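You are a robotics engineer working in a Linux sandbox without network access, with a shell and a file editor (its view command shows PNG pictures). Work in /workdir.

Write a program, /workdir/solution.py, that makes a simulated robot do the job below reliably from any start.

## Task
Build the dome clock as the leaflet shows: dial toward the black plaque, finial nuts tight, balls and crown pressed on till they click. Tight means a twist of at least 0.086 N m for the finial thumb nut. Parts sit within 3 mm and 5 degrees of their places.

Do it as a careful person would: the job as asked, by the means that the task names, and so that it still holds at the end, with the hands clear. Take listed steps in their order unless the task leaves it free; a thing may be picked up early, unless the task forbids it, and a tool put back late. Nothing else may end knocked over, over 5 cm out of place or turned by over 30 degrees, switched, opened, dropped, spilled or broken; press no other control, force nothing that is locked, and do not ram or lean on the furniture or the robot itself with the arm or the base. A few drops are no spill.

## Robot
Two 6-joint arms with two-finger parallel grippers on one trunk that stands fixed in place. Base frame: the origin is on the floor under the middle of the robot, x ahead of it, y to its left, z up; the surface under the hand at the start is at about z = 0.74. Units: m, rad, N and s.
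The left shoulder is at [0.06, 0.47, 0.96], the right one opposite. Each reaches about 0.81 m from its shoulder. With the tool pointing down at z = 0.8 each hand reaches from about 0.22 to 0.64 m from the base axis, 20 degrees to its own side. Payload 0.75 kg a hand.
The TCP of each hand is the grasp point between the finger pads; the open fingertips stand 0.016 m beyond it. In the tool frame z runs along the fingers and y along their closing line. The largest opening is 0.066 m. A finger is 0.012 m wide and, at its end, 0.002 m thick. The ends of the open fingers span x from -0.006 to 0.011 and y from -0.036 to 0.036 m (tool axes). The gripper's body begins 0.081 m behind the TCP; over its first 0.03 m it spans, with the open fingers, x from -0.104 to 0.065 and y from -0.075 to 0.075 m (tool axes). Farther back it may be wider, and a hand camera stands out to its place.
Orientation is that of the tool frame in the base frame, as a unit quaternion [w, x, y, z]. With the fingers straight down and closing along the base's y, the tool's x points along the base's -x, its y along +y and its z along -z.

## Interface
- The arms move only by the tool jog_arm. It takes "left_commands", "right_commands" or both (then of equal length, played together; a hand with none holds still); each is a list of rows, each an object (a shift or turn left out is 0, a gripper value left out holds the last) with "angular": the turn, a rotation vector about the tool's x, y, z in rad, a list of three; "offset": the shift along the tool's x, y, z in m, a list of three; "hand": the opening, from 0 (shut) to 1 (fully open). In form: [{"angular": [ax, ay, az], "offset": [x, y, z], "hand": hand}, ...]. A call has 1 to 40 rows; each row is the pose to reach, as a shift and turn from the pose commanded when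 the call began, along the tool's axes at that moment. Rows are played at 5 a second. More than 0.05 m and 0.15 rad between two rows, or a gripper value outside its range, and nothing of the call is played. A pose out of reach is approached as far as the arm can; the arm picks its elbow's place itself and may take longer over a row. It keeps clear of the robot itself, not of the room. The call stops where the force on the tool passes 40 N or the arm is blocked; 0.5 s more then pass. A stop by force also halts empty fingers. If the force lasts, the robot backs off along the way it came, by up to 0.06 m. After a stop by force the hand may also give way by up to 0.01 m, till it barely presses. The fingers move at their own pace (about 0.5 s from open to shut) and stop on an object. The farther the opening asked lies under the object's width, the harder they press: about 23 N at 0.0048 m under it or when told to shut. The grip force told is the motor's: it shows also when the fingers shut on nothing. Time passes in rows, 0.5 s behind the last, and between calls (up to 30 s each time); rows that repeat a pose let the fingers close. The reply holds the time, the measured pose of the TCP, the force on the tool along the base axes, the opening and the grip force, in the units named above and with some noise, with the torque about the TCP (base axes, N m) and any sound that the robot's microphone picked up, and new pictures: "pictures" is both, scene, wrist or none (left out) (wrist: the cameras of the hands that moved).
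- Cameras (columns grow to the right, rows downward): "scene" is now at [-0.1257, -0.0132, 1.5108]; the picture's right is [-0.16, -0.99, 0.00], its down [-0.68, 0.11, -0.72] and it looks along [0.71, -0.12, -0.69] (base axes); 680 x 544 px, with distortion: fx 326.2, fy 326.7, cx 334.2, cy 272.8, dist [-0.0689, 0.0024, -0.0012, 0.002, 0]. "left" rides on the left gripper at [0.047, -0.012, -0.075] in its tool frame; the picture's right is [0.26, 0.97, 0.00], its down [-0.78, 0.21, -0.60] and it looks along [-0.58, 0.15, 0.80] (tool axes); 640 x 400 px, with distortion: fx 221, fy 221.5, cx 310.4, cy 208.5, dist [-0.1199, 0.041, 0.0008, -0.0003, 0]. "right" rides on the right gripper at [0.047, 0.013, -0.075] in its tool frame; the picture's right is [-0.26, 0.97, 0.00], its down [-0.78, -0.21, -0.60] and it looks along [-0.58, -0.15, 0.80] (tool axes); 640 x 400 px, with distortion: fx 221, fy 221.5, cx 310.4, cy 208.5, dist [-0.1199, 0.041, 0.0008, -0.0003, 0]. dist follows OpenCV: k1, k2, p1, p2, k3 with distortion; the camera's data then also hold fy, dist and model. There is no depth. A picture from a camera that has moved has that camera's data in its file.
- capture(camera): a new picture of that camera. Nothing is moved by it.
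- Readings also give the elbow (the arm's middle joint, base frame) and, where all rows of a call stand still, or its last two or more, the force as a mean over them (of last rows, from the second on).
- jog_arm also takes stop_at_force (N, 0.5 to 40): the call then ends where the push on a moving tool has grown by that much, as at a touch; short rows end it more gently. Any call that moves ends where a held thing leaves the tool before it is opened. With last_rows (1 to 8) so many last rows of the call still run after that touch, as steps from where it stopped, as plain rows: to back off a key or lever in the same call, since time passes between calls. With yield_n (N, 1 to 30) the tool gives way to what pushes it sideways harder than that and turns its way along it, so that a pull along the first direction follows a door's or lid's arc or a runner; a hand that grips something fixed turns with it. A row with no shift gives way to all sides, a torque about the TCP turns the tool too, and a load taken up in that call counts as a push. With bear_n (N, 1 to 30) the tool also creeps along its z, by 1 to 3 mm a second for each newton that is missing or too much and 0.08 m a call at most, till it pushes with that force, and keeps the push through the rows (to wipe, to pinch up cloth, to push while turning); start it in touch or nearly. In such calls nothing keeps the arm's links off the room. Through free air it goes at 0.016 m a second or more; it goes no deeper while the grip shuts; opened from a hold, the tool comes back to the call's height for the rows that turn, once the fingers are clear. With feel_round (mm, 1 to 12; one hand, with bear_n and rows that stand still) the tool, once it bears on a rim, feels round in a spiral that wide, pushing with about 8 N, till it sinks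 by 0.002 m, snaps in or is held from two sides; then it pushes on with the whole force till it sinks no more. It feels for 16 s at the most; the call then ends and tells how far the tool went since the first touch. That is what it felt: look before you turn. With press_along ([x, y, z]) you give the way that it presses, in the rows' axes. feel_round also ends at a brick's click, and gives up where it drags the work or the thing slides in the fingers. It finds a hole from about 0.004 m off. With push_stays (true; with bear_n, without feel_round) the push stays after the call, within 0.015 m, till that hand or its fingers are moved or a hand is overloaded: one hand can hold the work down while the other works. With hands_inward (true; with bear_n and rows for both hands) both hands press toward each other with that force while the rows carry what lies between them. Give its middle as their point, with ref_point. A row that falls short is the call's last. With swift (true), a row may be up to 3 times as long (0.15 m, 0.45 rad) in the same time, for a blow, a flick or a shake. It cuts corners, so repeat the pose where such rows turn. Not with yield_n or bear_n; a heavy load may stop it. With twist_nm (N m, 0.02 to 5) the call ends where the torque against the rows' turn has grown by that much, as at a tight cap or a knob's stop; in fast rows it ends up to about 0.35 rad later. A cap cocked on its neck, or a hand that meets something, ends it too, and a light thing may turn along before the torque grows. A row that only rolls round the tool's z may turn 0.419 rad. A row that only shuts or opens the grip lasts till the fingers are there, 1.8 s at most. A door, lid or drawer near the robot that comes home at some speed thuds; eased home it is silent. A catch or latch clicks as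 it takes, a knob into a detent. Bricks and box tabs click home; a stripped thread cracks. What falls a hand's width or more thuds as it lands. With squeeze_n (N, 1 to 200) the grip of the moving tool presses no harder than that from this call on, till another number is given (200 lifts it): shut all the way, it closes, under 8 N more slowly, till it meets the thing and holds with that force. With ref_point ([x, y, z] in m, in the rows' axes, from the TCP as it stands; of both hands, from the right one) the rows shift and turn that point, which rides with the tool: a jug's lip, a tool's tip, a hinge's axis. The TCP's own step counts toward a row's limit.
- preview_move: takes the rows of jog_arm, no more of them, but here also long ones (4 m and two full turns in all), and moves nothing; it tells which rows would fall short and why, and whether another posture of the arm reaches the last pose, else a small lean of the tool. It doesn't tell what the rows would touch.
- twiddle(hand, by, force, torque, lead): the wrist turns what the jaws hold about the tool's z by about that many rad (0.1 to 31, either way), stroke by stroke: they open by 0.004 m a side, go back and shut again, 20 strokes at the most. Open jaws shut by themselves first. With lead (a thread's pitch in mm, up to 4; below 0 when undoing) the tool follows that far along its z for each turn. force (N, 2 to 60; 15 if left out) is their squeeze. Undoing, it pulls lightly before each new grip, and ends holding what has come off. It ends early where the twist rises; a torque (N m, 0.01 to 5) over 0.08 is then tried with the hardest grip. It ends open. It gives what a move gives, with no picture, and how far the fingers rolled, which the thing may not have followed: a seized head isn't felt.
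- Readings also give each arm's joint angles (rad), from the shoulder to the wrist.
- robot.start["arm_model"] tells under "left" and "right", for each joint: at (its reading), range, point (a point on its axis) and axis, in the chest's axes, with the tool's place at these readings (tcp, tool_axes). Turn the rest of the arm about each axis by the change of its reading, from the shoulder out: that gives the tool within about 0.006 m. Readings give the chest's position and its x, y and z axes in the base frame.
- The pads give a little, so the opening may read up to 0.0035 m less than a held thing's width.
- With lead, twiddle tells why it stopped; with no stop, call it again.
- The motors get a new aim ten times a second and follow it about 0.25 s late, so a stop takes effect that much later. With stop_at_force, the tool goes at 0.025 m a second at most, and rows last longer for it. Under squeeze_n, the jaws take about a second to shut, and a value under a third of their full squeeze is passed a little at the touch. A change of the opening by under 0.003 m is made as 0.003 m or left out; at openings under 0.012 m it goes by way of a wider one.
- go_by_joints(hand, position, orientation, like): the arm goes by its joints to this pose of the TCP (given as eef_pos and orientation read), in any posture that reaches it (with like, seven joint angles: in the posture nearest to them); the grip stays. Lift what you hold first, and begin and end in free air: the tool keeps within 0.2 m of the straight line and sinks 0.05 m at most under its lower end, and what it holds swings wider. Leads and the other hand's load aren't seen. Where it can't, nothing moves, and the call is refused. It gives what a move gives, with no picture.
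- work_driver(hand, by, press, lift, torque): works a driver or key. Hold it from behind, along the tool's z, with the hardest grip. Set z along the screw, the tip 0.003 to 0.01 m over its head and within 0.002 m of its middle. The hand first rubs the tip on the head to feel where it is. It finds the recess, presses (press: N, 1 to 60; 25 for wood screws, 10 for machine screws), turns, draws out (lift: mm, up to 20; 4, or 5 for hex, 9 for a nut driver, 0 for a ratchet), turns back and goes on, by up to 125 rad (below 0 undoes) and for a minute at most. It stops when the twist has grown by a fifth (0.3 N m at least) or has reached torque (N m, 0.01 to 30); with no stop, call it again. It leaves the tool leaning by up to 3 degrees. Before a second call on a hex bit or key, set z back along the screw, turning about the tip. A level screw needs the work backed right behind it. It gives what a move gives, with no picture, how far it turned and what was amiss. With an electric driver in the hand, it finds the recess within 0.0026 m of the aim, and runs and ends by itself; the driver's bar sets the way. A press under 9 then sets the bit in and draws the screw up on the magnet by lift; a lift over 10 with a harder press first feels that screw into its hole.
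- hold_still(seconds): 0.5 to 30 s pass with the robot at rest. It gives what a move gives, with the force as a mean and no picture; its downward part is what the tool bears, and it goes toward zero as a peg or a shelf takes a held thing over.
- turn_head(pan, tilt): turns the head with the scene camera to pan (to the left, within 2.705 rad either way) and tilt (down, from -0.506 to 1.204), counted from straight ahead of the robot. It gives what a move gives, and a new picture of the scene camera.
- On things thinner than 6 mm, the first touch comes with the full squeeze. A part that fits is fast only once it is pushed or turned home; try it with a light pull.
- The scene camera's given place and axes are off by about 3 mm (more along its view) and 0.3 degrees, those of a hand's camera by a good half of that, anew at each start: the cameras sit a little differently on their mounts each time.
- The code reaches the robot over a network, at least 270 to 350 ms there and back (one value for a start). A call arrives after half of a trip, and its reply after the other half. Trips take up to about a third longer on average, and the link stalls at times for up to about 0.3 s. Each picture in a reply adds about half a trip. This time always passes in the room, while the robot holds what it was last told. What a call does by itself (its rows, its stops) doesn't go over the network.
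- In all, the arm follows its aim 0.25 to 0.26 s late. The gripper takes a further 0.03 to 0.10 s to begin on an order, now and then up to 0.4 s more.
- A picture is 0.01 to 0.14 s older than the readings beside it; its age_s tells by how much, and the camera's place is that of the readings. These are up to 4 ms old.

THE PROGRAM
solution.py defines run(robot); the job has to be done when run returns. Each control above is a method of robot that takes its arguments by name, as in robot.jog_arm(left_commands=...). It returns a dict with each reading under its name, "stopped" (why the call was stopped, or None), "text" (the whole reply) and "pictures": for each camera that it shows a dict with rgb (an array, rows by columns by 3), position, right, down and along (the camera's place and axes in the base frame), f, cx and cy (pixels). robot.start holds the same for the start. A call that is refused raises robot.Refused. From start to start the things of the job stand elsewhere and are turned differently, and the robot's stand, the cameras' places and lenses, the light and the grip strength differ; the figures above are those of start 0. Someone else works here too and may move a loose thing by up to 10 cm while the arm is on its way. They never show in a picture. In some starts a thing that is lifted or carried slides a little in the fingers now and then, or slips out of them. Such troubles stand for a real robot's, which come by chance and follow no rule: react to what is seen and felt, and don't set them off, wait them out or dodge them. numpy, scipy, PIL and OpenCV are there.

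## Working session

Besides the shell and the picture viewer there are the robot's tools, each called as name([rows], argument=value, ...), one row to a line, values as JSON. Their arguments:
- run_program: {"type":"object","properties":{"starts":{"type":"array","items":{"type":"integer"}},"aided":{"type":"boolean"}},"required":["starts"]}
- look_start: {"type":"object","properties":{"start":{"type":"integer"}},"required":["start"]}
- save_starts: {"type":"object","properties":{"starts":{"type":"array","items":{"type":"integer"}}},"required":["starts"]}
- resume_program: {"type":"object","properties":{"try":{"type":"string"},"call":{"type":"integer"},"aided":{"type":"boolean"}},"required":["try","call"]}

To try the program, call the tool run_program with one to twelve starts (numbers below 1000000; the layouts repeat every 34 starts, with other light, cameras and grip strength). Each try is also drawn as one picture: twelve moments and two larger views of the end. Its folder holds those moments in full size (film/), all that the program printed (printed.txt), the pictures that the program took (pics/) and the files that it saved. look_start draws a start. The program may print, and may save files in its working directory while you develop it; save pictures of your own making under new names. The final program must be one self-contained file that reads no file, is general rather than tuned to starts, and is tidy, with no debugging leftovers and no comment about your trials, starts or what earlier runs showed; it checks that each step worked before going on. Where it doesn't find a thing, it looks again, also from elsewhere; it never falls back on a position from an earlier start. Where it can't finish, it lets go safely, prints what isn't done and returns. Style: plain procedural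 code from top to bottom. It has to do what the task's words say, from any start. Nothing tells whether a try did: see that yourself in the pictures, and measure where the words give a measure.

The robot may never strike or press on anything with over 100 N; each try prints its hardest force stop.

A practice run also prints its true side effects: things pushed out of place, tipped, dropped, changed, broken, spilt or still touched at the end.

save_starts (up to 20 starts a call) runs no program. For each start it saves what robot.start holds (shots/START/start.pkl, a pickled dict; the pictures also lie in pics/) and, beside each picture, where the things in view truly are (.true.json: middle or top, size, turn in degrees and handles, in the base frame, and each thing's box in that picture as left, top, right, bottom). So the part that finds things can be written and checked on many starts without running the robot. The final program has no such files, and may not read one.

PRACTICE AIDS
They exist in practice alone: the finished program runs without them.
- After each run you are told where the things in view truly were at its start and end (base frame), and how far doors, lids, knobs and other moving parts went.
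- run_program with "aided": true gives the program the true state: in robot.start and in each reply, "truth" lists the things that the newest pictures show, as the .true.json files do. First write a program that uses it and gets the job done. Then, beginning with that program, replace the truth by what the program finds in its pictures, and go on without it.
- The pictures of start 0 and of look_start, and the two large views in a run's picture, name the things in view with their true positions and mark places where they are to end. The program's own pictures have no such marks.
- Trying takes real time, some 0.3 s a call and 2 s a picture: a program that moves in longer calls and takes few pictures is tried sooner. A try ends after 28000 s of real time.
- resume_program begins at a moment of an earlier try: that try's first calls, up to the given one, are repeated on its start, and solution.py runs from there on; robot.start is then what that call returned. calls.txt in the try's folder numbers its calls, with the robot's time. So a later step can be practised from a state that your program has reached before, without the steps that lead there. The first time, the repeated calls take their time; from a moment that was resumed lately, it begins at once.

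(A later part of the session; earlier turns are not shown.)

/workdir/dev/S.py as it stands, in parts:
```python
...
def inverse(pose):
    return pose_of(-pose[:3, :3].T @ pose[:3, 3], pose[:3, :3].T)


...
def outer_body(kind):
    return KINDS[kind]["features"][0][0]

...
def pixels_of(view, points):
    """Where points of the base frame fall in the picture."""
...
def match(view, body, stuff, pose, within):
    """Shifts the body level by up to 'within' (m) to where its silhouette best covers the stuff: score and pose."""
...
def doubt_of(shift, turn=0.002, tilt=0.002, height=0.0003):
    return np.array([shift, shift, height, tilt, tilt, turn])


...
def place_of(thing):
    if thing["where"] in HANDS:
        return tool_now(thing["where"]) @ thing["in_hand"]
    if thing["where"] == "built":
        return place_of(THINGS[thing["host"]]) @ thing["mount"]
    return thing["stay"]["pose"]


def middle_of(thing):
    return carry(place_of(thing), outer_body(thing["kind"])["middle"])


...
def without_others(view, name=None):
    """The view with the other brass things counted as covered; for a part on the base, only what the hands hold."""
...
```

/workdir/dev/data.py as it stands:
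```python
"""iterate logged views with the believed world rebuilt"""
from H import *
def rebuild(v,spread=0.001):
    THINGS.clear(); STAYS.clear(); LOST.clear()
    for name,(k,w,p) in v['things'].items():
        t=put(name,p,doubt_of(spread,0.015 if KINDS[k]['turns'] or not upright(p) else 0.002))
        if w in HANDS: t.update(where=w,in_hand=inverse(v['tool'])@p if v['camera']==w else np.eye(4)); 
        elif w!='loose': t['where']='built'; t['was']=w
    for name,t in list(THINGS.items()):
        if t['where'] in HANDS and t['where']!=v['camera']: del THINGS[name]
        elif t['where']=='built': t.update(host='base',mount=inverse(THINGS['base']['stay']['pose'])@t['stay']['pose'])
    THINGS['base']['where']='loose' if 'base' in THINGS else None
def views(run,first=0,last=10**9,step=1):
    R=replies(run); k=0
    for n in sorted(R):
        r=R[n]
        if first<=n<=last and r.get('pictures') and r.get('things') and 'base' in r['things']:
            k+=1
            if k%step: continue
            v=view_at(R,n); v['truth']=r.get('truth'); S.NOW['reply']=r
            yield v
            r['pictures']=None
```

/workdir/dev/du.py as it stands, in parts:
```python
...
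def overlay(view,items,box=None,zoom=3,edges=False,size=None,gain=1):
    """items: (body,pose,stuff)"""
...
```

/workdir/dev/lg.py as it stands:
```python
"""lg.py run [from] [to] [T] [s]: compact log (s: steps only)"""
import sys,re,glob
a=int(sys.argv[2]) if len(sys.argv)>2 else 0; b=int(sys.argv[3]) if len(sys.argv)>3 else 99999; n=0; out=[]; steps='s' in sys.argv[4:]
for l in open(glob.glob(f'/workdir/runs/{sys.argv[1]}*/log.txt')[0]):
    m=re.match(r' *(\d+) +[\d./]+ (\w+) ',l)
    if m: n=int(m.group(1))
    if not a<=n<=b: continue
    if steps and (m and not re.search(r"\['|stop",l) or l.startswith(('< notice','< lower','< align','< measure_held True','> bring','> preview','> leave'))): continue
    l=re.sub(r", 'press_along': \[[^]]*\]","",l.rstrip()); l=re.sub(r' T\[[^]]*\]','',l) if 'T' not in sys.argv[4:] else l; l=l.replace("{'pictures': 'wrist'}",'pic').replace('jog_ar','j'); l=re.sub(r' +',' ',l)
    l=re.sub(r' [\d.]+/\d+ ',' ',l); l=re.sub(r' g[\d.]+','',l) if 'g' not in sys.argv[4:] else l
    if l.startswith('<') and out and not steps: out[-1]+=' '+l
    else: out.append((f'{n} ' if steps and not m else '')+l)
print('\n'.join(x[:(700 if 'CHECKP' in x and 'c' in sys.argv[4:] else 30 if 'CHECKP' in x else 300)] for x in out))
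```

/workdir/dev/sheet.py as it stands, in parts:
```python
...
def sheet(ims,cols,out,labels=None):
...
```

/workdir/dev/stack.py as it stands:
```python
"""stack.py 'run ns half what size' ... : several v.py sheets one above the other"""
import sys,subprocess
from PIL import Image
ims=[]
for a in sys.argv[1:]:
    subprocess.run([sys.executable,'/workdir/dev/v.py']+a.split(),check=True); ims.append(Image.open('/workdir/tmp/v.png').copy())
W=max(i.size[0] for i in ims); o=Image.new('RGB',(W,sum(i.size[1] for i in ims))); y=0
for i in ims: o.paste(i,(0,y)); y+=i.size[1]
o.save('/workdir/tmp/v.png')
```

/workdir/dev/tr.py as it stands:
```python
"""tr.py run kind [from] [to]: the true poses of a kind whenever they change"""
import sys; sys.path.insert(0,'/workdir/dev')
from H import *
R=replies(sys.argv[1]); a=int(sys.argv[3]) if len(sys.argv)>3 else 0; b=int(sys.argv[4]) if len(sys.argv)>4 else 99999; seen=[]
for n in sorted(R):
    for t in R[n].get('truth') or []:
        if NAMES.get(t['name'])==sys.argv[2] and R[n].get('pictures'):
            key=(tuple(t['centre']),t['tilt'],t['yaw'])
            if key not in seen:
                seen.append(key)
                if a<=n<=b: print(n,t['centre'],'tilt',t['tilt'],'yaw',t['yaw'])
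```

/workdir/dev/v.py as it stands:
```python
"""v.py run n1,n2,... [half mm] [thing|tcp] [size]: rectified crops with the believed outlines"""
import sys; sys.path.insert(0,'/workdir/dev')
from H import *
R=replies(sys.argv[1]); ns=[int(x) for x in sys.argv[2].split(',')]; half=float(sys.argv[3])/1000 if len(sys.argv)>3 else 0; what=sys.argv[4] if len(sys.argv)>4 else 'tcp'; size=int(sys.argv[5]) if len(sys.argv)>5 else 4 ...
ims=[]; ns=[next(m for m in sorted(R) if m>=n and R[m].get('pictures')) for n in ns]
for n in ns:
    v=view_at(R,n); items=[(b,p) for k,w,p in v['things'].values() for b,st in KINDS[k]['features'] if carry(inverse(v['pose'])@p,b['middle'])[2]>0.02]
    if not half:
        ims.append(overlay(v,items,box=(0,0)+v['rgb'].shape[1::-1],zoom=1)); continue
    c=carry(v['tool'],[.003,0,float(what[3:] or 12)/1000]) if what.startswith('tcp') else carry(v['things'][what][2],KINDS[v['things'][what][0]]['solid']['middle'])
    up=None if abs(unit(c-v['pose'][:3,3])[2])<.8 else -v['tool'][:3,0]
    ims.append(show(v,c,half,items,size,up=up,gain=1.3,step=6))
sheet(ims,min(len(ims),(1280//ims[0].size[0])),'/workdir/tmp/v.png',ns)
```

```bash
cd /workdir; python dev/lg.py 036_start211 575 625 | cut -c1-230; python dev/tr.py 036_start211 platform 570 700;  python dev/tr.py 036_start211 pillar 500 700; python dev/tr.py 036_start211 base 400 700
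```

```text
 575 go_by_0 L [509.5 367.9 898.1] F[4.3, -2.1, -1.0] w65.9
 576 go_by_0 L [559.1 458.5 850.1] F[-5.5, 1.0, 0.7] w65.9
 577 j1 L [560.5 458.5 849.9] F[-4.5, 0.3, 0.2] w65.9 pic < notice board platform
 578 j2 L [561. 458.5 849.9] F[-2.9, -0.4, 0.1] w40.0
 579 j4 L [560.6 457.3 805.4] F[1.0, -0.5, 1.2] w40.0
 580 j1 L [560.4 457.2 805.1] F[-0.4, 1.3, 1.7] w40.0 pic < notice board platform
 581 j2 L [558.9 457. 788.5] F[1.6, 0.2, 0.2] w40.0
 582 j3 L [558.4 456.8 781.3] F[-1.5, 0.8, 2.2] w40.0
 583 j3 L [559. 456.8 773.2] F[0.4, 0.7, 1.1] w40.0
 584 j2 L [559.4 456.7 769.1] F[-1.3, 0.1, 1.6] w40.0 < lower True miss [0.5 0.4 1.2]
 585 j2 L [559.4 456.7 768.9] F[-2.9, 0.8, 3.2] w27.4
 586 j4 L [559.3 456. 778.7] F[0.4, 0.4, -3.7] w27.4
 587 j6 L [559.4 456.4 845.6] F[0.0, -0.4, -3.6] w27.4
 588 j1 L [559.6 456.5 846.1] F[-0.9, -0.6, -3.2] w27.4 pic < measure_held True [4.1 0.6 8.8]y179.9t179.2
> bring platform <l c0.7 lean0 lean0> [304.3 12.2 837.9]y-127.9t0.0
 589 go_by_0 L [508.1 365.3 915.6] F[5.1, -0.5, -1.1] w27.4
 590 go_by_0 L [352.8 99.9 915. ] F[-2.7, 3.2, -1.5] w27.4
 591 go_by_0 L [298. 8.8 914.6] F[-3.1, 6.1, -2.5] w27.4
 592 j1 L [297.6 8.6 914.7] F[-2.5, 5.4, -1.6] w27.4 pic < notice base < measure_held True [4.2 0.2 8.8]y180.0t179.0
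 593 j3 L [302. 10.3 883. ] F[1.3, -0.2, 1.0] w27.4
 594 j1 L [302. 10.5 882.7] F[0.1, -0.7, -0.2] w27.4 pic < notice base < measure_held True [4.2 0.4 8.8]y180.0t179.0
> let_down left [301.1 9. 846.7]y52.0t179.0 0.0150 0.0000
 595 j3 L [302.8 9.4 876. ] F[1.4, -0.9, 0.9] w27.4
 596 j2 L [302.9 10. 870.4] F[1.6, -0.9, 0.5] w27.4
 597 j2 L [301.4 9.3 865.5] F[1.4, -1.2, 0.7] w27.4 < lower True miss [ -0.2 -0.3 -18.8]
 598 j2 L [301.8 8.5 862.7] F[0.2, 0.0, 3.0] w27.4
 599 j2 L [302. 8.1 862.1] F[-0.2, 0.7, 9.5] w27.4 < lower False miss [ -0.8 0.9 -15.4]
 600 j3 L [301.8 8.3 862.1] F[-0.3, 1.7, 7.3] w27.4 < let_down False miss [ -0.6 0.7 -15.4] short 0.0 q3 1.19
 601 j5 L [298.8 8.6 893.2] F[-0.4, 0.7, -2.8] w27.4
 602 j2 L [300.8 8.2 889.6] F[3.4, -5.2, -2.0] w27.4
 603 j1 L [300.7 8.2 889.7] F[3.3, -5.2, -0.3] w27.4 pic < notice base < measure_held False [4.2 0.4 8.8]y180.0t179.0
> let_down left [301.1 9.1 846.7]y52.0t179.0 0.0150 0.0000
 604 j6 L [300.2 10.2 872.4] F[-0.1, 1.6, 0.0] w27.4
 605 j2 L [301.2 8.1 869.6] F[0.5, -1.1, 0.4] w27.4
 606 j2 L [301. 8.8 865.4] F[0.4, -1.0, 0.8] w27.4 < lower True miss [ 0. 0.4 -18.7]
 607 j2 L [300.9 8.9 862.1] F[1.4, -0.1, 6.9] w27.4 < lower False miss [ 0.1 0.3 -15.4]
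 608 j3 L [300.9 8.9 862.1] F[-1.5, 3.8, 6.5] w27.4 < let_down False miss [ 0.1 0.3 -15.4] short 0.0 q3 1.20
 609 j5 L [300.6 9.7 896.6] F[-0.5, 0.5, -3.7] w27.4
 610 j2 L [301.3 8.6 888.9] F[0.4, -1.2, 0.9] w27.4
 611 j1 L [301. 9.1 887.8] F[0.8, -1.3, 0.5] w27.4 pic < notice base < measure_held True [4.3 0.2 8.8]y-179.8t178.2
> let_down left [301.2 8.9 846.6]y52.1t178.2 0.0150 0.0000
 612 j4 L [301.7 9.1 874.6] F[-0.7, 0.0, 0.4] w27.4
 613 j2 L [301.8 8.7 869.9] F[1.7, 0.1, 0.6] w27.4
 614 j2 L [301.5 9. 864.9] F[0.2, -0.8, -0.4] w27.4 < lower True miss [ -0.4 -0. -18.3]
 615 j2 L [301.6 8.5 862.2] F[0.9, 0.3, 6.0] w27.4 < lower False miss [ -0.5 0.4 -15.6]
 616 j3 L [301.6 8.5 862.2] F[-0.1, 0.9, 9.7] w27.4 < let_down False miss [ -0.5 0.5 -15.6] short 0.0 q3 1.19
 617 j5 L [299.3 8.2 895. ] F[0.4, -0.3, -2.7] w27.4
 618 j2 L [300.6 8.1 888.8] F[1.0, -0.4, 0.5] w27.4
 619 j1 L [300.6 8.2 888.5] F[0.1, 0.1, 0.1] w27.4 pic < notice base < measure_held True [4.3 0.1 8.6]y-179.7t177.5
> let_down left [301.5 10.1 846.4]y52.2t177.5 0.0150 0.0000
 620 j4 L [301.4 11.5 872.5] F[-1.6, 3.2, -1.1] w27.4
 621 j2 L [302.3 10.9 867.4] F[0.2, -1.9, 0.1] w27.4
 622 j2 L [302.5 10.6 865. ] F[0.6, -1.0, 0.3] w27.4 < lower True miss [ -0.9 -0.5 -18.6]
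 623 j2 L [302.4 10.3 861.9] F[-2.1, 4.4, 4.3] w27.4 < lower False miss [ -0.8 -0.1 -15.5]
 624 j3 L [302.4 10.4 861.8] F[-0.7, 2.3, 8.6] w27.4 < let_down False miss [ -0.9 -0.2 -15.4] short 0.0 q3 1.19
 625 j5 L [301.2 10.1 895.9] F[0.3, 0.3, -2.6] w27.4
588 [0.557, 0.451, 0.844] tilt 0 yaw -90.0
592 [0.299, 0.009, 0.912] tilt 1 yaw 52.0
594 [0.303, 0.011, 0.88] tilt 1 yaw 52.0
603 [0.302, 0.009, 0.887] tilt 0 yaw 52.0
611 [0.302, 0.01, 0.885] tilt 0 yaw 52.0
619 [0.302, 0.009, 0.886] tilt 0 yaw 52.0
627 [0.302, 0.009, 0.884] tilt 1 yaw 52.0
635 [0.303, 0.009, 0.887] tilt 0 yaw 52.0
644 [0.3, 0.008, 0.884] tilt 0 yaw 52.0
654 [0.303, 0.008, 0.885] tilt 0 yaw 52.0
663 [0.303, 0.009, 0.886] tilt 0 yaw 52.0
671 [0.299, 0.011, 0.886] tilt 4 yaw 52.0
680 [0.299, 0.009, 0.882] tilt 1 yaw 52.0
688 [0.302, 0.007, 0.887] tilt 1 yaw 52.0
697 [0.303, 0.007, 0.886] tilt 1 yaw 52.0
509 [0.5, 0.486, 0.783] tilt 0 yaw -90.0
509 [0.499, 0.431, 0.861] tilt 0 yaw -90.0
511 [0.33, 0.048, 0.926] tilt 0 yaw -144.0
513 [0.333, 0.049, 0.909] tilt 1 yaw -143.0
536 [0.33, 0.051, 0.803] tilt 0 yaw -143.0
549 [0.499, 0.487, 0.861] tilt 1 yaw -90.0
552 [0.269, -0.029, 0.927] tilt 1 yaw -158.0
554 [0.273, -0.028, 0.91] tilt 1 yaw -157.0
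573 [0.276, -0.03, 0.803] tilt 0 yaw -157.0
```

```bash
cd /workdir; python dev/tr.py 036_start211 base; grep -n "find_rods\|CHECKPOINT\|> bring" runs/036_start211/log.txt | cut -c1-110; python dev/stack.py "036_start211 511,552,574 90 base 420" "036_start211 592,594,603 70 tcp 420" && echo ok
```

```text
0 [0.513, -0.002, 0.796] tilt 0 yaw -175.0
140 [0.296, 0.009, 0.796] tilt 0 yaw -130.0
308 [0.299, 0.01, 0.796] tilt 0 yaw -127.0
331 [0.303, 0.011, 0.796] tilt 0 yaw -124.0
707 [0.302, 0.011, 0.796] tilt 0 yaw -124.0
1262 [0.302, 0.011, 0.796] tilt 0 yaw -125.0
1273 [0.301, 0.011, 0.796] tilt 0 yaw -125.0
42:< find_rods base:l [516.6  -1.1 740.1]y5.3t0.1
234:CHECKPOINT 0 48 | base:l [516.2  -0.9 740.9]y5.3t0.2; board:l [502.6 402.8 740.1]y-89.7t0.1; block:l [ 311
256:> bring movement <l c0.6 lean15 lean15> [521.9 178.9 740. ]y-120.0t0.0
324:> bring nut 2 <r c0.0 lean0 lean0> [ 293.  -132.1  748. ]y-120.0t90.0
391:< find_rods base:l [298.6  10.6 740.2]y50.5t0.1
403:CHECKPOINT 1 153 | base:l [298.6  10.5 740.4]y-129.4t0.1; board:l [503.1 402.8 740. ]y-90.0t0.1; block:l [
429:> bring pendulum <l c0.1 lean15 lean15> [298.4  10.3 768.3]y-39.8t0.0
474:CHECKPOINT 2 195 | base:l [298.6  10.4 740.3]y-130.3t0.1; board:l [502.9 403.  740. ]y-89.9t0.1; block:l [
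503:> bring ball 3 <l c0.9 lean30 lean30> [273.6   7.9 786. ]y-129.9t0.0
590:> bring ball 2 <l c1.6 lean15 lean15> [322.3  14.1 788.1]y-80.9t0.0
729:> bring ball 1 <l c0.8 lean15 lean15> [295.1  35.3 786. ]y-128.6t0.0
814:> bring ball 4 <l c1.3 lean0 lean0> [313.4 -10.2 788.2]y-8.7t0.0
895:CHECKPOINT 3 460 | base:l [304.5  12.3 740. ]y-128.5t0.2; board:l [502.5 402.2 740.1]y-89.8t0.1; block:l [
947:CHECKPOINT 4 492 | base:l [304.6  12.4 740.1]y-128.2t0.2; board:l [502.5 402.2 740.1]y-89.8t0.1; block:l [
974:> bring pillar 2 <l c0.1 lean15 lean15> [334.7  50.6 768.1]y-53.6t0.0
1032:> bring pillar 1 <l c0.3 lean15 lean15> [274.4 -26.3 768.1]y-67.9t0.0
1063:CHECKPOINT 5 570 | base:l [304.7  12.4 739.9]y-127.8t0.2; board:l [502.7 402.5 740. ]y-89.8t0.1; block:l 
1091:> bring platform <l c0.7 lean0 lean0> [304.3  12.2 837.9]y-127.9t0.0
1331:> bring platform <l c0.2 lean8> [304.4  12.3 837.9]y51.6t0.0
1575:> bring platform <l c0.3 lean12> [304.3  12.7 838.3]y51.1t0.0
1814:> bring platform <l c0.3 lean16> [304.4  12.7 838.6]y50.7t0.0
2054:> bring platform <l c0.3 lean20> [304.5  12.8 838.8]y50.5t0.0
2287:CHECKPOINT fail 1289 | base:l [303.8  12.7 741. ]y-129.8t0.3; board:l [502.  403.3 740.2]y-89.9t0.1; bloc
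ok
```

View /workdir/tmp/v.png

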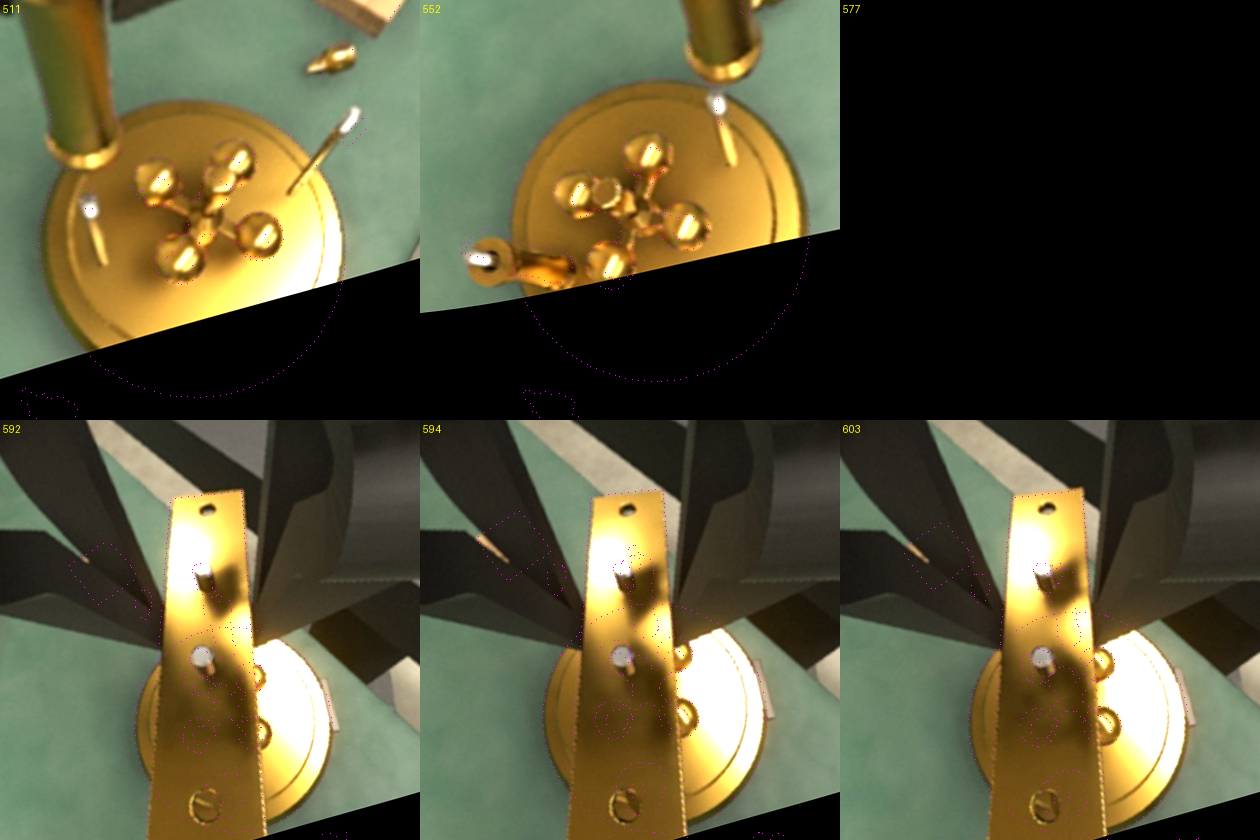

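```bash
cd /workdir; python dev/lg.py 036_start211 268 310 | cut -c1-200;  python dev/lg.py 036_start214 195 245 | cut -c1-200; python dev/tr.py 036_start214 pendulum 150 330 | head; python dev/tr.py 036_start214 ball 150 330 | head -8
```

```text
 268 j4 L [491.1 281.2 777.6] F[3.4, -3.1, -1.8] w20.0
 269 j6 L [489.5 282.4 843.9] F[0.0, -0.3, -2.8] w20.0
 270 j1 L [489.8 282.3 844.3] F[0.8, 0.1, -2.5] w20.0 pic < measure_held True [ 2.1 0.3 18.3]y90.0t165.0
> bring ball 2 <l c1.6 lean15 lean15> [322.3 14.1 788.1]y-80.9t0.0
 271 go_by_0 L [311.1 12.3 879. ] F[-2.1, 5.5, 0.0] w20.0
 272 j1 L [311.7 11.5 879.2] F[-2.8, 3.5, -0.2] w20.0 pic < notice base block pendulum crown nut2 < measure_held True [ 2.1 0.2 18.2]y90.0t165.0
 273 j3 L [315.6 13.7 856.3] F[-0.2, -0.6, 1.9] w20.0
 274 j1 L [315.6 13.8 856.1] F[0.5, 0.1, 1.4] w20.0 pic < notice base block pendulum crown < measure_held True [ 2.2 0.2 18.1]y90.0t165.0
 275 j3 L [315.6 13.5 833.5] F[0.5, -0.5, 0.6] w20.0
 276 j1 L [315.5 13.7 833.2] F[-0.1, -0.6, 1.0] w20.0 pic < notice base block pendulum crown < measure_held False [ 2.2 0.2 18.1]y90.0t165.0
> let_down left [315.4 13.3 805.2]y9.1t165.0 0.0060 -0.0019
 277 j3 L [315.6 13.7 825. ] F[-0.2, -0.1, 1.1] w20.0
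 278 j2 L [315.9 13. 820.6] F[0.9, -0.9, 1.1] w20.0
 279 j2 L [315.7 13.2 815.3] F[0.1, -1.4, 0.9] w20.0 < lower True miss [ -0.1 0.1 -10.1]
 280 j2 L [315.8 13.1 810.6] F[-0.1, -0.6, 0.7] w20.0
 281 j2 L [316.1 13.3 807.2] F[0.9, -1.4, 1.9] w20.0
 282 j2 L [316.4 13.3 805.3] F[-0.1, -0.3, 2.1] w20.0 < lower True miss [-1. 0. -0.1]
 283 j3 L [317.6 14.6 803.6] F[0.8, 1.4, 6.2] w20.0
 284 j3 L [318. 14.6 803.1] F[2.3, -0.3, 6.7] w20.0 < let_down True miss [-2.6 -1.3 2.1] short -1.9 q3 1.34
> leave <l c1.6 lean15 lean15>
 285 j2 L [317.7 14.3 803.1] F[-0.2, -1.9, -0.1] w28.9
 286 j4 L [318.9 11.2 816. ] F[1.3, -4.0, -1.1] w28.9
 287 j6 L [317. 14.8 875.9] F[0.2, 1.2, -2.1] w28.9
> press_on ball 2 0.0187 0
 288 j2 L [316.7 14. 878. ] F[0.4, 1.3, -1.8] w0.0
 289 go_by_0 L [318.7 16. 873.1] F[-3.6, 5.4, -0.1] w0.0
 290 j2 L [317. 14.7 855.3] F[1.3, -0.8, 1.2] w0.0
 291 j2 L [316.2 14.3 841. ] F[0.6, -1.3, 1.4] w0.0
 292 j2 L [316.5 14. 836.5] F[0.8, -1.3, 1.4] w0.0
 293 j2 L [316.1 14.2 831.2] F[0.3, -1.0, 1.0] w0.0
 294 j2 L [315.9 13.7 825.8] F[0.0, -0.3, 1.0] w0.0 < lower True miss [ 0.4 0.5 -2.9]
 295 j2 L [316.2 13.7 823.2] F[0.9, -2.1, 2.1] w0.0
 296 j2 L [316.9 12.9 822.9] F[0.5, -1.5, 4.9] w0.0 < lower False miss [-0.7 1.3 -0.1]
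 297 j3 L [318.8 15.3 821.7] F[1.3, 0.9, 6.5] w0.0
 298 j3 L [320.3 14.4 821.2] F[0.2, 0.9, 10.3] w0.0
 299 j3 L [320.5 14.6 821.1] F[1.5, -0.7, 14.0] w0.0
 300 j3 L [321. 14.4 821. ] F[2.2, -1.1, 16.4] w0.0
 301 j3 L [321.3 15.3 819.9] F[1.9, -0.2, 20.0] w0.0
 302 j3 L [321.6 15.4 819.9] F[2.7, -0.7, 24.5] w0.0
 303 j3 L [321.8 15.2 820.1] F[0.4, 0.5, 26.8] w0.0
 304 j5 L [321.5 15.5 830.5] F[0.1, 0.0, -2.8] w0.0
 305 j4 L [321.8 15.6 868. ] F[-0.9, -0.4, -2.2] w0.0 < press_on False
> examine pendulum 0.7679
 306 j2 L [320.7 13.8 870.1] F[1.2, -0.6, -2.3] w65.5
 307 go_by_0 L [310.4 16.4 873.4] F[-3.4, 5.1, 0.3] w65.5
 308 j1 L [309.5 15.8 873.4] F[-1.9, 3.5, 0.6] w65.5 pic < notice base
 309 go_by_0 L [ 212.5 460.1 1116.1] F[1.9, -0.2, 1.6] w65.5
 310 go_by_0 R [ 276.6 -23.3 1110.8] F[-1.3, -4.3, -1.2] w65.9
 195 j3 L [302.2 3.2 811.2] F[-0.7, 2.8, 5.4] w19.4
 196 j3 L [302.1 3.1 810.7] F[-2.4, 3.2, 8.5] w19.4 < let_down False miss [ 1. -0.8 -4.4] short 0.6 q3 1.61
 197 j5 L [302.8 2. 848.5] F[-0.4, 0.8, -2.3] w19.4
 198 j3 L [303.2 1.5 839.2] F[-0.8, -0.2, 0.6] w19.4
 199 j1 L [303.2 1.7 838.9] F[-0.5, -0.6, 1.6] w19.4 pic < notice base block dome nut2 < measure_held False [10.1 -0. 17.9]y-131.0t150.4 < notice pendulum < find_turn 1 [328.4 6.7 768. ]y43.8t1.4
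 200 j4 L [302.7 7.6 831.8] F[0.5, -5.0, -2.1] w19.4
> let_down left [302.9 7.2 806. ]y148.8t150.4 0.0060 0.0006
 201 j5 L [303.5 8. 826.3] F[-0.5, -0.9, 1.7] w19.4 < lower False miss [ -0.6 -0.7 -20.3]
 202 j4 L [303.8 6.1 815.2] F[-1.6, 1.2, 5.3] w19.4 < lower False miss [-0.9 1.5 -9.2]
 203 j3 L [303.8 8.3 815.1] F[-0.4, 1.2, 6.8] w19.4 < let_down False miss [-0.9 -1.1 -9.1] short 0.6 q3 1.70
 204 j5 L [303.9 7.9 847.1] F[0.1, -0.5, -2.7] w19.4
 205 j2 L [304.1 6.4 839.9] F[0.9, -0.3, 2.1] w19.4
 206 j1 L [303.9 6.6 839.6] F[0.4, -0.7, 1.6] w19.4 pic < notice base movement block dome nut2 < measure_held False [10.1 -0. 17.9]y-131.0t150.4 < notice pendulum < find_turn 1 [328.8 6. 767.9]y37.0t1
 207 j3 L [303.8 9.5 831.4] F[2.1, -4.1, -2.3] w19.4
> let_down left [303.8 11.1 805.8]y142.0t150.4 0.0060 0.0007
 208 j5 L [301.8 11.7 824.5] F[-1.2, 0.2, 0.1] w19.4
 209 j2 L [303.3 10.9 821.2] F[0.2, -0.9, 1.1] w19.4
 210 j2 L [303.4 10.6 816. ] F[0.1, -0.5, 1.9] w19.4 < lower False miss [ 0.4 0.5 -10.2]
 211 j2 L [303.9 9.2 815.5] F[-0.8, 0.9, 5.8] w19.4 < lower False miss [-0.3 2.1 -9.7]
 212 j3 L [304. 10.4 815.3] F[-1.9, 0.0, 6.0] w19.4 < let_down False miss [-0.2 0.7 -9.5] short 0.7 q3 1.74
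 213 j5 L [303.5 10.8 846.3] F[-0.6, -0.8, -2.9] w19.4
 214 j2 L [303.8 10.7 839.2] F[0.8, -0.9, 1.7] w19.4
 215 j1 L [303.7 10.9 839. ] F[0.1, -0.2, 1.4] w19.4 pic < notice base block dome nut2 ball2 < measure_held False [10.1 -0. 17.9]y-131.0t150.4 < notice pendulum < find_turn 1 [329.2 5.6 767.8]y32.9t1.
 216 j2 L [304.4 11.3 831.3] F[-0.1, -0.2, 0.7] w19.4
> let_down left [303. 11.6 805.7]y137.9t150.4 0.0060 0.0007
 217 j2 L [303.8 11.9 826.2] F[1.2, -0.4, 2.3] w19.4
 218 j2 L [303. 12.1 820.3] F[-1.0, 1.5, 1.3] w19.4
 219 j2 L [303. 11.5 816.2] F[0.1, -0.8, 1.4] w19.4 < lower True miss [ -0.1 0.2 -10.5]
 220 j2 L [302.8 11.1 811.9] F[-0.4, 0.4, 2.0] w19.4
 221 j2 L [302.6 10.5 811.1] F[-2.6, 2.1, 6.0] w19.4 < lower False miss [ 0.3 1.3 -5.5]
 222 j3 L [301.5 10.9 809.9] F[-0.9, 2.1, 7.5] w19.2
 223 j3 L [301.4 10.9 809.7] F[-1.9, 1.8, 7.4] w19.2 < let_down False miss [ 1.6 0.7 -4. ] short 0.7 q3 1.77
 224 j5 L [302.6 11.8 845.3] F[-0.3, 0.3, -3.3] w19.3
 225 j2 L [303.5 10.1 838.7] F[0.0, 0.0, 0.9] w19.3
 226 j1 L [303.5 10.2 838.4] F[-0.4, -0.1, 1.7] w19.3 pic < notice base block pendulum dome nut2 ball2 < measure_held False [10.1 -0. 17.9]y-131.0t150.4 < notice pendulum < find_turn 1 [329.2 5.5 767.
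 227 j3 L [303.9 12.3 831. ] F[0.2, -0.1, 1.0] w19.3
> let_down left [303.7 12.3 805.2]y132.5t150.4 0.0060 0.0010
 228 j3 L [304. 12.9 825.1] F[-0.4, -1.0, 0.9] w19.3
 229 j2 L [303.9 12.3 820.2] F[0.6, -0.7, 1.0] w19.3
 230 j2 L [303.5 13.1 814.9] F[0.5, -1.6, 1.4] w19.3 < lower True miss [ 0.1 -0.8 -9.8]
 231 j2 L [303.1 12.6 811.4] F[-1.6, 1.5, 4.9] w19.3 < lower False miss [ 0.5 -0.3 -6.2]
 232 j3 L [302.5 13.1 809.9] F[-0.5, 0.4, 5.6] w19.2
 233 j3 L [302.4 13.2 809.5] F[-2.2, 2.8, 9.3] w19.2 < let_down False miss [ 1.3 -0.9 -4.3] short 1.0 q3 1.79
 234 j5 L [303.1 11.8 848.4] F[-0.5, -0.1, -3.3] w19.2
 235 j3 L [303.6 13. 836. ] F[0.6, 0.0, 1.7] w19.2
 236 j1 L [303.6 13.1 835.8] F[-0.3, 0.1, 1.2] w19.2 pic < notice base block pendulum dome nut2 ball2 < measure_held False [10.1 -0. 17.9]y-131.0t150.4 < notice pendulum < find_turn 1 [329.8 5.3 767.5
 237 j2 L [306.7 12.8 831.5] F[-1.0, 1.6, 0.3] w19.2
> let_down left [306.2 12.5 805.2]y130.9t150.4 0.0060 0.0009
 238 j3 L [306.6 12.3 825.3] F[-1.8, 2.2, 1.1] w19.2
 239 j2 L [306.5 12.1 820.3] F[-0.8, 0.3, 1.1] w19.2
 240 j2 L [306.4 11.2 815.8] F[-0.1, 0.6, 1.3] w19.2 < lower True miss [ -0.2 1.5 -10.6]
 241 j2 L [306.7 9.8 815.5] F[-1.4, -0.3, 5.9] w19.2 < lower False miss [ -0.6 3.1 -10.4]
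 242 j3 L [306.5 11.4 814.8] F[1.6, -3.1, 7.9] w19.2 < let_down False miss [-0.4 1.3 -9.6] short 0.9 q3 1.78
 243 j5 L [304.8 15.8 845.3] F[0.5, 0.4, -4.0] w19.2
 244 j2 L [304.8 12.3 835.9] F[-2.3, 4.0, 0.5] w19.2
 245 j1 L [304.9 12. 836. ] F[-2.0, 3.1, 0.6] w19.2 pic < notice base block nut2 < measure_held False [10.1 -0. 17.9]y-131.0t150.4 < notice pendulum < find_turn 1 [329.2 5.5 767.6]y19.5t2.0
152 [0.327, 0.005, 0.8] tilt 0 yaw 148.0
191 [0.327, 0.005, 0.8] tilt 0 yaw 144.0
199 [0.327, 0.005, 0.8] tilt 0 yaw 134.0
206 [0.327, 0.005, 0.8] tilt 0 yaw 127.0
215 [0.327, 0.005, 0.8] tilt 0 yaw 122.0
226 [0.327, 0.005, 0.8] tilt 0 yaw 118.0
236 [0.327, 0.005, 0.8] tilt 0 yaw 115.0
245 [0.327, 0.005, 0.8] tilt 0 yaw 109.0
254 [0.327, 0.005, 0.8] tilt 0 yaw 106.0
265 [0.328, 0.005, 0.8] tilt 0 yaw 100.0
174 [0.493, 0.27, 0.823] tilt 8 yaw 164.0
178 [0.301, 0.0, 0.866] tilt 9 yaw 102.0
180 [0.301, 0.0, 0.843] tilt 8 yaw 101.0
182 [0.302, 0.001, 0.818] tilt 9 yaw 101.0
191 [0.303, -0.001, 0.825] tilt 10 yaw 101.0
199 [0.302, 0.001, 0.824] tilt 10 yaw 97.0
206 [0.303, 0.005, 0.825] tilt 10 yaw 86.0
215 [0.303, 0.01, 0.824] tilt 10 yaw 79.0
```

```bash
cd /workdir; python dev/lg.py 036_start214 162 183 | cut -c1-200; python dev/stack.py "036_start214 166,174,178,182 25 tcp 320" "036_start211 270,274,276 25 tcp 320" && echo ok
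```

```text
 162 go_by_0 L [491.6 273.8 841.4] F[0.4, -0.9, 0.6] w66.0
 163 j1 L [491.4 273.6 839.7] F[0.3, 1.2, 1.2] w66.0 pic < notice board platform ball2 ball4
 164 j2 L [490.8 274.5 838.4] F[-1.6, 1.2, 0.7] w33.0
 165 j4 L [490.9 273.5 795.1] F[-0.3, -0.3, 1.6] w33.0
 166 j1 L [490.7 273.7 794.9] F[-1.7, -0.9, 1.6] w33.0 pic < notice board ball2 ball4
 167 j2 L [491.8 275.4 778.2] F[-1.4, 2.0, 0.1] w33.0
 168 j3 L [492.2 275.4 771.9] F[-2.8, 2.6, 0.9] w33.0
 169 j3 L [492.1 275.3 765.7] F[-3.4, 1.7, 1.8] w33.0
 170 j2 L [492.4 275.3 760.2] F[-2.5, 2.4, 1.5] w33.0 < lower True miss [-0.1 -1.2 0.6]
 171 j2 L [493.7 273.6 760.3] F[-1.1, 1.0, 0.4] w19.6
 172 j4 L [492.5 272.3 768.9] F[2.4, -0.8, -2.4] w19.6
 173 j6 L [493.7 272. 837.8] F[-0.8, 0.0, -2.7] w19.3
 174 j1 L [493.9 271.9 838.2] F[-0.3, -0.1, -2.5] w19.3 pic < measure_held False [10.1 -0. 17.9]y-131.0t150.4
> bring ball 4 <l c0.9 lean30 lean30> [303.2 0.5 786.1]y-61.6t0.0
 175 go_by_0 L [492.9 272.1 929.7] F[-0.3, -0.6, -1.7] w19.3
 176 go_by_0 L [299.5 0.2 930.2] F[-1.9, 4.3, -0.1] w19.3
 177 go_by_0 L [301.6 0.5 881.8] F[-0.6, -0.4, 0.7] w19.3
 178 j1 L [301.7 0.8 881.1] F[0.1, -0.4, 1.3] w19.3 pic < notice board platform block pendulum nut1 nut2 < measure_held False [10.1 -0. 17.9]y-131.0t150.4
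 179 j3 L [302.5 0.5 858.7] F[0.7, -0.5, 1.2] w19.3
 180 j1 L [302.7 0.7 858.4] F[0.7, -0.3, 1.6] w19.3 pic < notice board base platform block pendulum crown nut1 nut2 < measure_held False [10.1 -0. 17.9]y-131.0t150.4
 181 j3 L [302.8 1.8 834.2] F[1.7, -0.5, 1.7] w19.3
 182 j1 L [303. 1.9 833.5] F[-0.8, -0.5, 1.0] w19.3 pic < notice board base block pendulum nut1 nut2 < measure_held False [10.1 -0. 17.9]y-131.0t150.4
> let_down left [303.1 0.7 806.7]y163.3t150.4 0.0060 0.0001
 183 j3 L [303.3 1.5 825.9] F[-0.3, -0.5, 1.4] w19.3
ok
```

View /workdir/tmp/v.png

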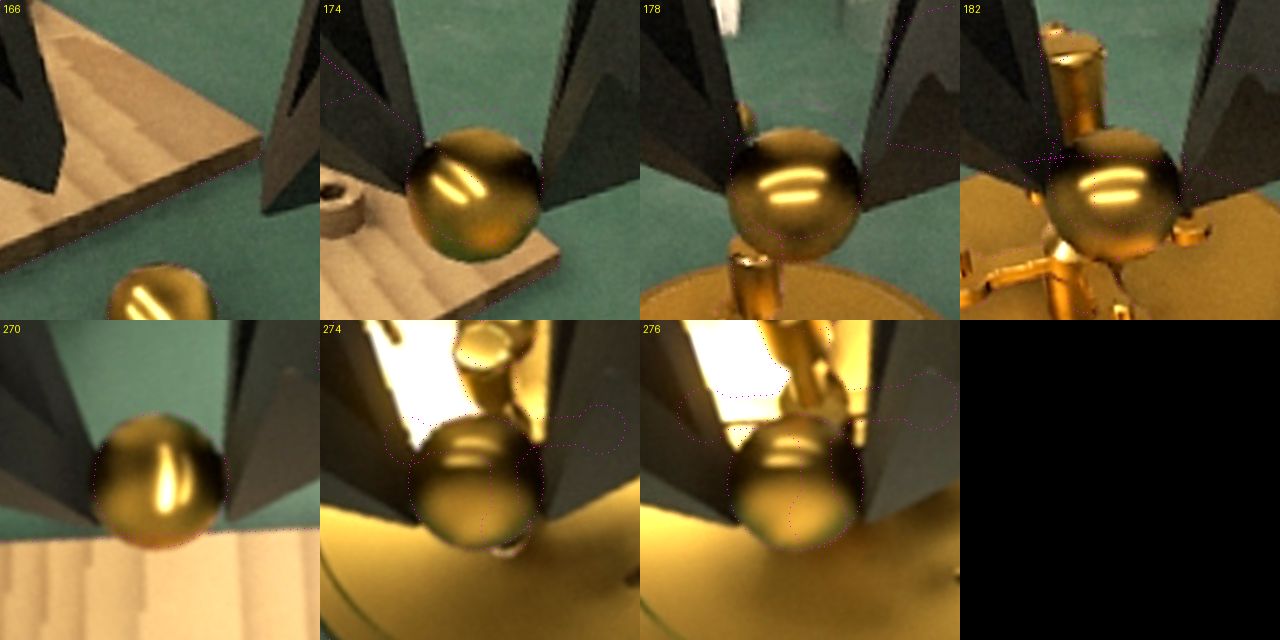

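```bash
cd /workdir; cat > tmp/t_held.py <<'E'
import sys; sys.path.insert(0,'/workdir/dev')
from data import *
ims=[]
for run,n in (('036_start214',174),('036_start214',178),('036_start214',182),('036_start211',276)):
    v=next(views(run,n,n)); name=[k for k,x in v['things'].items() if x[1] in HANDS][0]; p=v['things'][name][2]; b=outer_body('ball'); tool=v['tool']
    axes=np.kron(np.eye(2),tool[:3,:3])
    print(run,n,end=' ')
    for sh in (.001,.003):
      for st in ('brass','any'):
        f=fit(v,[(b,st)],p,axes@np.diag(np.array([sh,.0005,sh,.001,.002,.001])**2)@axes.T); print('| %s %.2f %d'%(st,f['share'],f['count']),(inverse(tool)@f['pose'])[:3,3]*1e3,end=' ')
    print(); ims.append(overlay(v,[(b,f['pose'],'any')],size=320,edges=True,gain=1.5))
sheet(ims,4,'/workdir/tmp/v.png',['']*4)
E
python tmp/t_held.py; grep -c "measure_held False" runs/03[56]*/log.txt; grep -c "measure_held True" runs/036*/log.txt
```

```text
036_start214 174 | brass 0.74 68 [13.01  0.16 19.31] | any 0.40 33 [10.74  0.15 18.36] | brass 0.78 73 [12.7   0.28 20.64] | any 0.38 31 [10.77  0.13 18.26] 
036_start214 178 | brass 0.00 0 [ 9.81 -0.37 17.28] | any 0.35 27 [10.13 -0.52 17.6 ] | brass 0.45 41 [13.32 -0.06 18.8 ] | any 0.34 26 [ 9.97 -0.53 17.75] 
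036_start214 182 | brass 0.00 0 [ 9.86 -0.16 17.27] | any 0.58 46 [10.09 -0.35 17.46] | brass 0.00 0 [ 9.86 -0.16 17.27] | any 0.56 44 [ 9.98 -0.27 17.61] 
036_start211 276 | brass 0.00 0 [ 2.37  0.44 17.86] | any 0.69 56 [ 2.26  0.04 17.83] | brass 0.02 2 [ 0.68  0.48 16.41] | any 0.67 55 [ 2.01  0.05 18.23] 
runs/035_start204/log.txt:0
runs/035_start205/log.txt:0
runs/035_start206/log.txt:2
runs/035_start207/log.txt:0
runs/035_start208/log.txt:0
runs/035_start209/log.txt:4
runs/036_start210/log.txt:8
runs/036_start211/log.txt:25
runs/036_start212/log.txt:0
runs/036_start213/log.txt:2
runs/036_start214/log.txt:38
runs/036_start215/log.txt:0
runs/036_start216/log.txt:20
runs/036_start217/log.txt:0
runs/036_start218/log.txt:2
runs/036_start219/log.txt:0
runs/036_start242/log.txt:0
runs/036_start263/log.txt:0
runs/036_start210/log.txt:54
runs/036_start211/log.txt:87
runs/036_start212/log.txt:2
runs/036_start213/log.txt:44
runs/036_start214/log.txt:3
runs/036_start215/log.txt:52
runs/036_start216/log.txt:47
runs/036_start217/log.txt:16
runs/036_start218/log.txt:43
runs/036_start219/log.txt:2
runs/036_start242/log.txt:18
runs/036_start263/log.txt:16
```

```bash
cd /workdir; python dev/lg.py 036_start213 908 935 | cut -c1-170; python dev/stack.py "036_start213 916,920"  "036_start213 916,920,925,928 40 dome 320" 2>&1 | tail -1; echo ok
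```

```text
 908 j2 R [299.6 -29. 965.5] F[0.2, 0.5, 1.5] w9.6
 909 j2 R [299.9 -28.5 960.9] F[1.0, 1.4, 0.2] w9.6
 910 j2 R [300. -28.6 955.6] F[0.3, 0.8, 1.2] w9.6
 911 j2 R [300. -29. 949.6] F[-1.2, -0.5, 0.1] w9.6 < lower True miss [-0.2 0.4 -2. ]
 912 j2 R [299.5 -28.4 948.8] F[-0.4, -0.5, 3.6] w9.6
 913 j2 R [300.3 -28. 947.5] F[-0.1, 0.8, 6.4] w9.7 ['heard: snap'] < lower False miss [-0.5 -0.6 0.1]
 914 j4 R [300.2 -28.7 956.9] F[-0.8, 0.8, -3.0] w9.6
 915 j4 R [300.1 -28.5 992.9] F[-1.2, -2.9, -2.2] w9.6 < press_on True
CHECKPOINT 9 915 | base:l [297
## the dome
> seat_part dome base [24] 0.0850 0.2050
> preview <r c0.4 lean30 lean30>
 916 j2 R [300.4 -28.4 996.8] F[-3.4, -4.1, -1.9] w65.9
 917 go_by_0 R [ 297.1 -32.8 1128.8] F[2.8, 3.7, 2.2] w65.9
 918 j1 R [ 297.1 -33. 1128.3] F[1.9, 4.6, 2.3] w65.9 pic < notice board
> take dome <r c0.4 lean30 lean30>
 919 go_by_0 R [ 559.1 -255.3 1043.4] F[-0.3, 0.4, 2.1] w65.9
 920 j1 R [ 559.7 -255. 1042.8] F[1.3, 0.3, 2.1] w65.9 pic < notice < notice < refit False [ 558.1 -252.9 739.3]y0.0t0.0
 921 j2 R [ 559.9 -254.7 1042.2] F[1.5, 0.6, 1.0] w36.9
!! 921 At the dome: the dome is not where it was.
> stand_back
 922 j2 R [ 559.7 -255.2 1041.8] F[-0.7, -0.5, -1.0] w36.9
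 923 j2 R [ 559.2 -255.7 1041.8] F[-1.6, -0.6, -0.8] w45.9
> take_stock
 924 go_by_0 R [ 210. -451.9 1115.5] F[0.4, 0.1, 1.5] w45.9
 925 turn_h0 {'pan': 0.0, 'tilt': 0.85} < notice board base block < notice board base block
> search [1] < notice < find
 926 j2 R [ 208.9 -452. 1114.3] F[0.8, 1.5, 2.5] w65.9
 927 go_by_0 R [ 577.6 -371.9 858.1] F[-6.8, 1.0, 1.5] w65.9
 928 j1 R [ 578.4 -372.1 858.3] F[-6.2, 1.1, 0.5] w65.9 pic < notice board block
 929 go_by_0 R [ 575.5 -371.2 1066.2] F[-0.3, 0.3, -2.6] w65.9
 930 go_by_0 R [ 475.2 -174.1 1062.7] F[4.2, 4.4, 0.9] w65.9
 931 go_by_0 R [ 465.6 -175.6 859.6] F[-0.1, -0.3, 1.2] w65.9
 932 j1 R [ 465.4 -175.1 857.9] F[2.0, 0.1, 0.0] w65.9 pic < notice
 933 go_by_0 R [ 457.7 -181.4 1098.7] F[1.0, 1.8, -1.6] w65.9
 934 go_by_0 R [ 462.1 -330.3 1073.5] F[2.9, 1.9, 0.1] w65.9
 935 go_by_0 R [ 465.4 -330.6 859.7] F[-2.9, -1.1, -0.1] w65.9
ok
```

```bash
cd /workdir; python dev/stack.py "036_start213 920,925"  "036_start213 918,920 40 dome 320" 2>&1 | tail -1; python dev/tr.py 036_start213 dome; echo ok
```

```text
0 [0.559, -0.256, 0.851] tilt 0 yaw -41.0
ok
```

View /workdir/tmp/v.png

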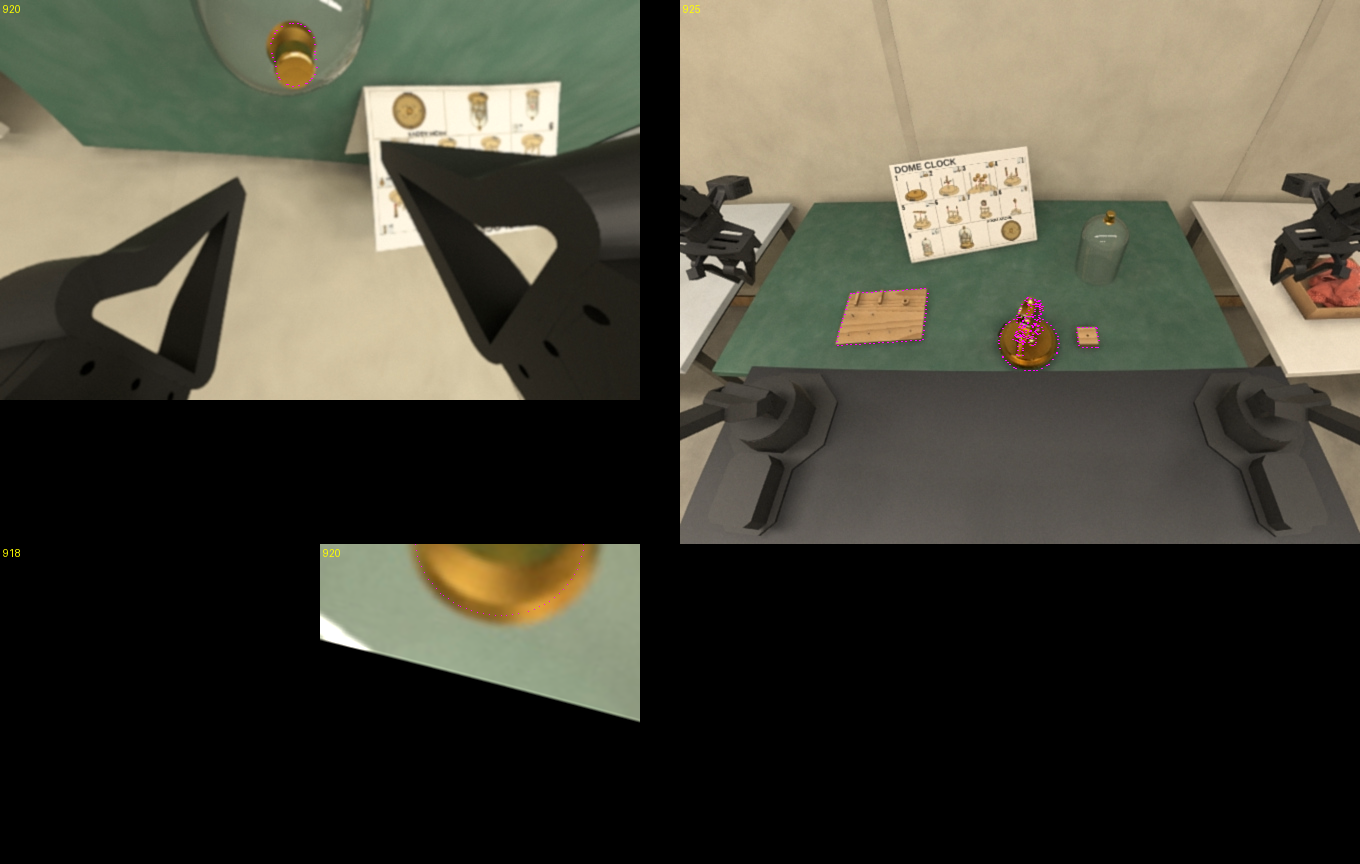

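```bash
cd /workdir; cat > tmp/t_dome.py <<'E'
import sys; sys.path.insert(0,'/workdir/dev')
from data import *
ims=[]
v=next(views('036_start213',920,920)); rebuild(v); t=THINGS['dome']; p=place_of(t); b,st=t['features'][0]; w=without_others(v,'dome')
print('covered',w['covered'][pixels_of(v,middle_of(t)).astype(int)[1],pixels_of(v,middle_of(t)).astype(int)[0]],match(w,b,st,p,.004)[0])
for st in ('brass','any'):
  for sp in (.0005,.002):
    f=fit(w,[(b,st)],p,doubt_of(sp),(5,3,2,2)); print(st,f['share'],f['count'],(f['pose']-p)[:3,3]*1e3)
  ims.append(overlay(v,[(b,f['pose'],st)],size=400,edges=True))
ims.append(Image.fromarray(w['covered']*255).convert('RGB').resize((400,400)))
sheet(ims,4,'/workdir/tmp/v.png',['']*3)
E
python tmp/t_dome.py; python dev/lg.py 036_start213 936 980 s | cut -c1-170 | head -20; grep -n "dome" runs/036_start213/log.txt | grep -v CHECK | sed -n 1,12p | cut -c1-120
```

```text
covered 0 0.7316555160564153
brass 0.39552238805970147 53 [-0.5  -0.43 -0.07]
brass 0.34814814814814815 47 [-0.96 -0.91  0.02]
any 0.43795620437956206 60 [-0.46  0.16 -0.06]
any 0.4744525547445255 65 [-0.94  0.17 -0.01]
936 < find dome:l [ -986.8 -1196.6 -362.8]y0.0t0.0
955 < find dome:l [ -826.8 -1097.6 -245.4]y0.0t0.0
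978 < find dome:l [ -823.2 -1097. -245.9]y0.0t0.0
978 > seat_part dome base [24] 0.0850 0.2050
978 !! 978 At the dome: the dome is not to be found.
978 > stand_back
979 > take_stock
84:< notice dome
89:< notice dome
90:< notice dome
92:< notice dome
93:< find dome:l [ 557.6 -254.1  739.8]y0.0t0.0
158:< notice base dome
159:< notice dome
164:< notice dome
165:< notice dome
166:< notice dome
167:< notice dome
171:< notice dome
```

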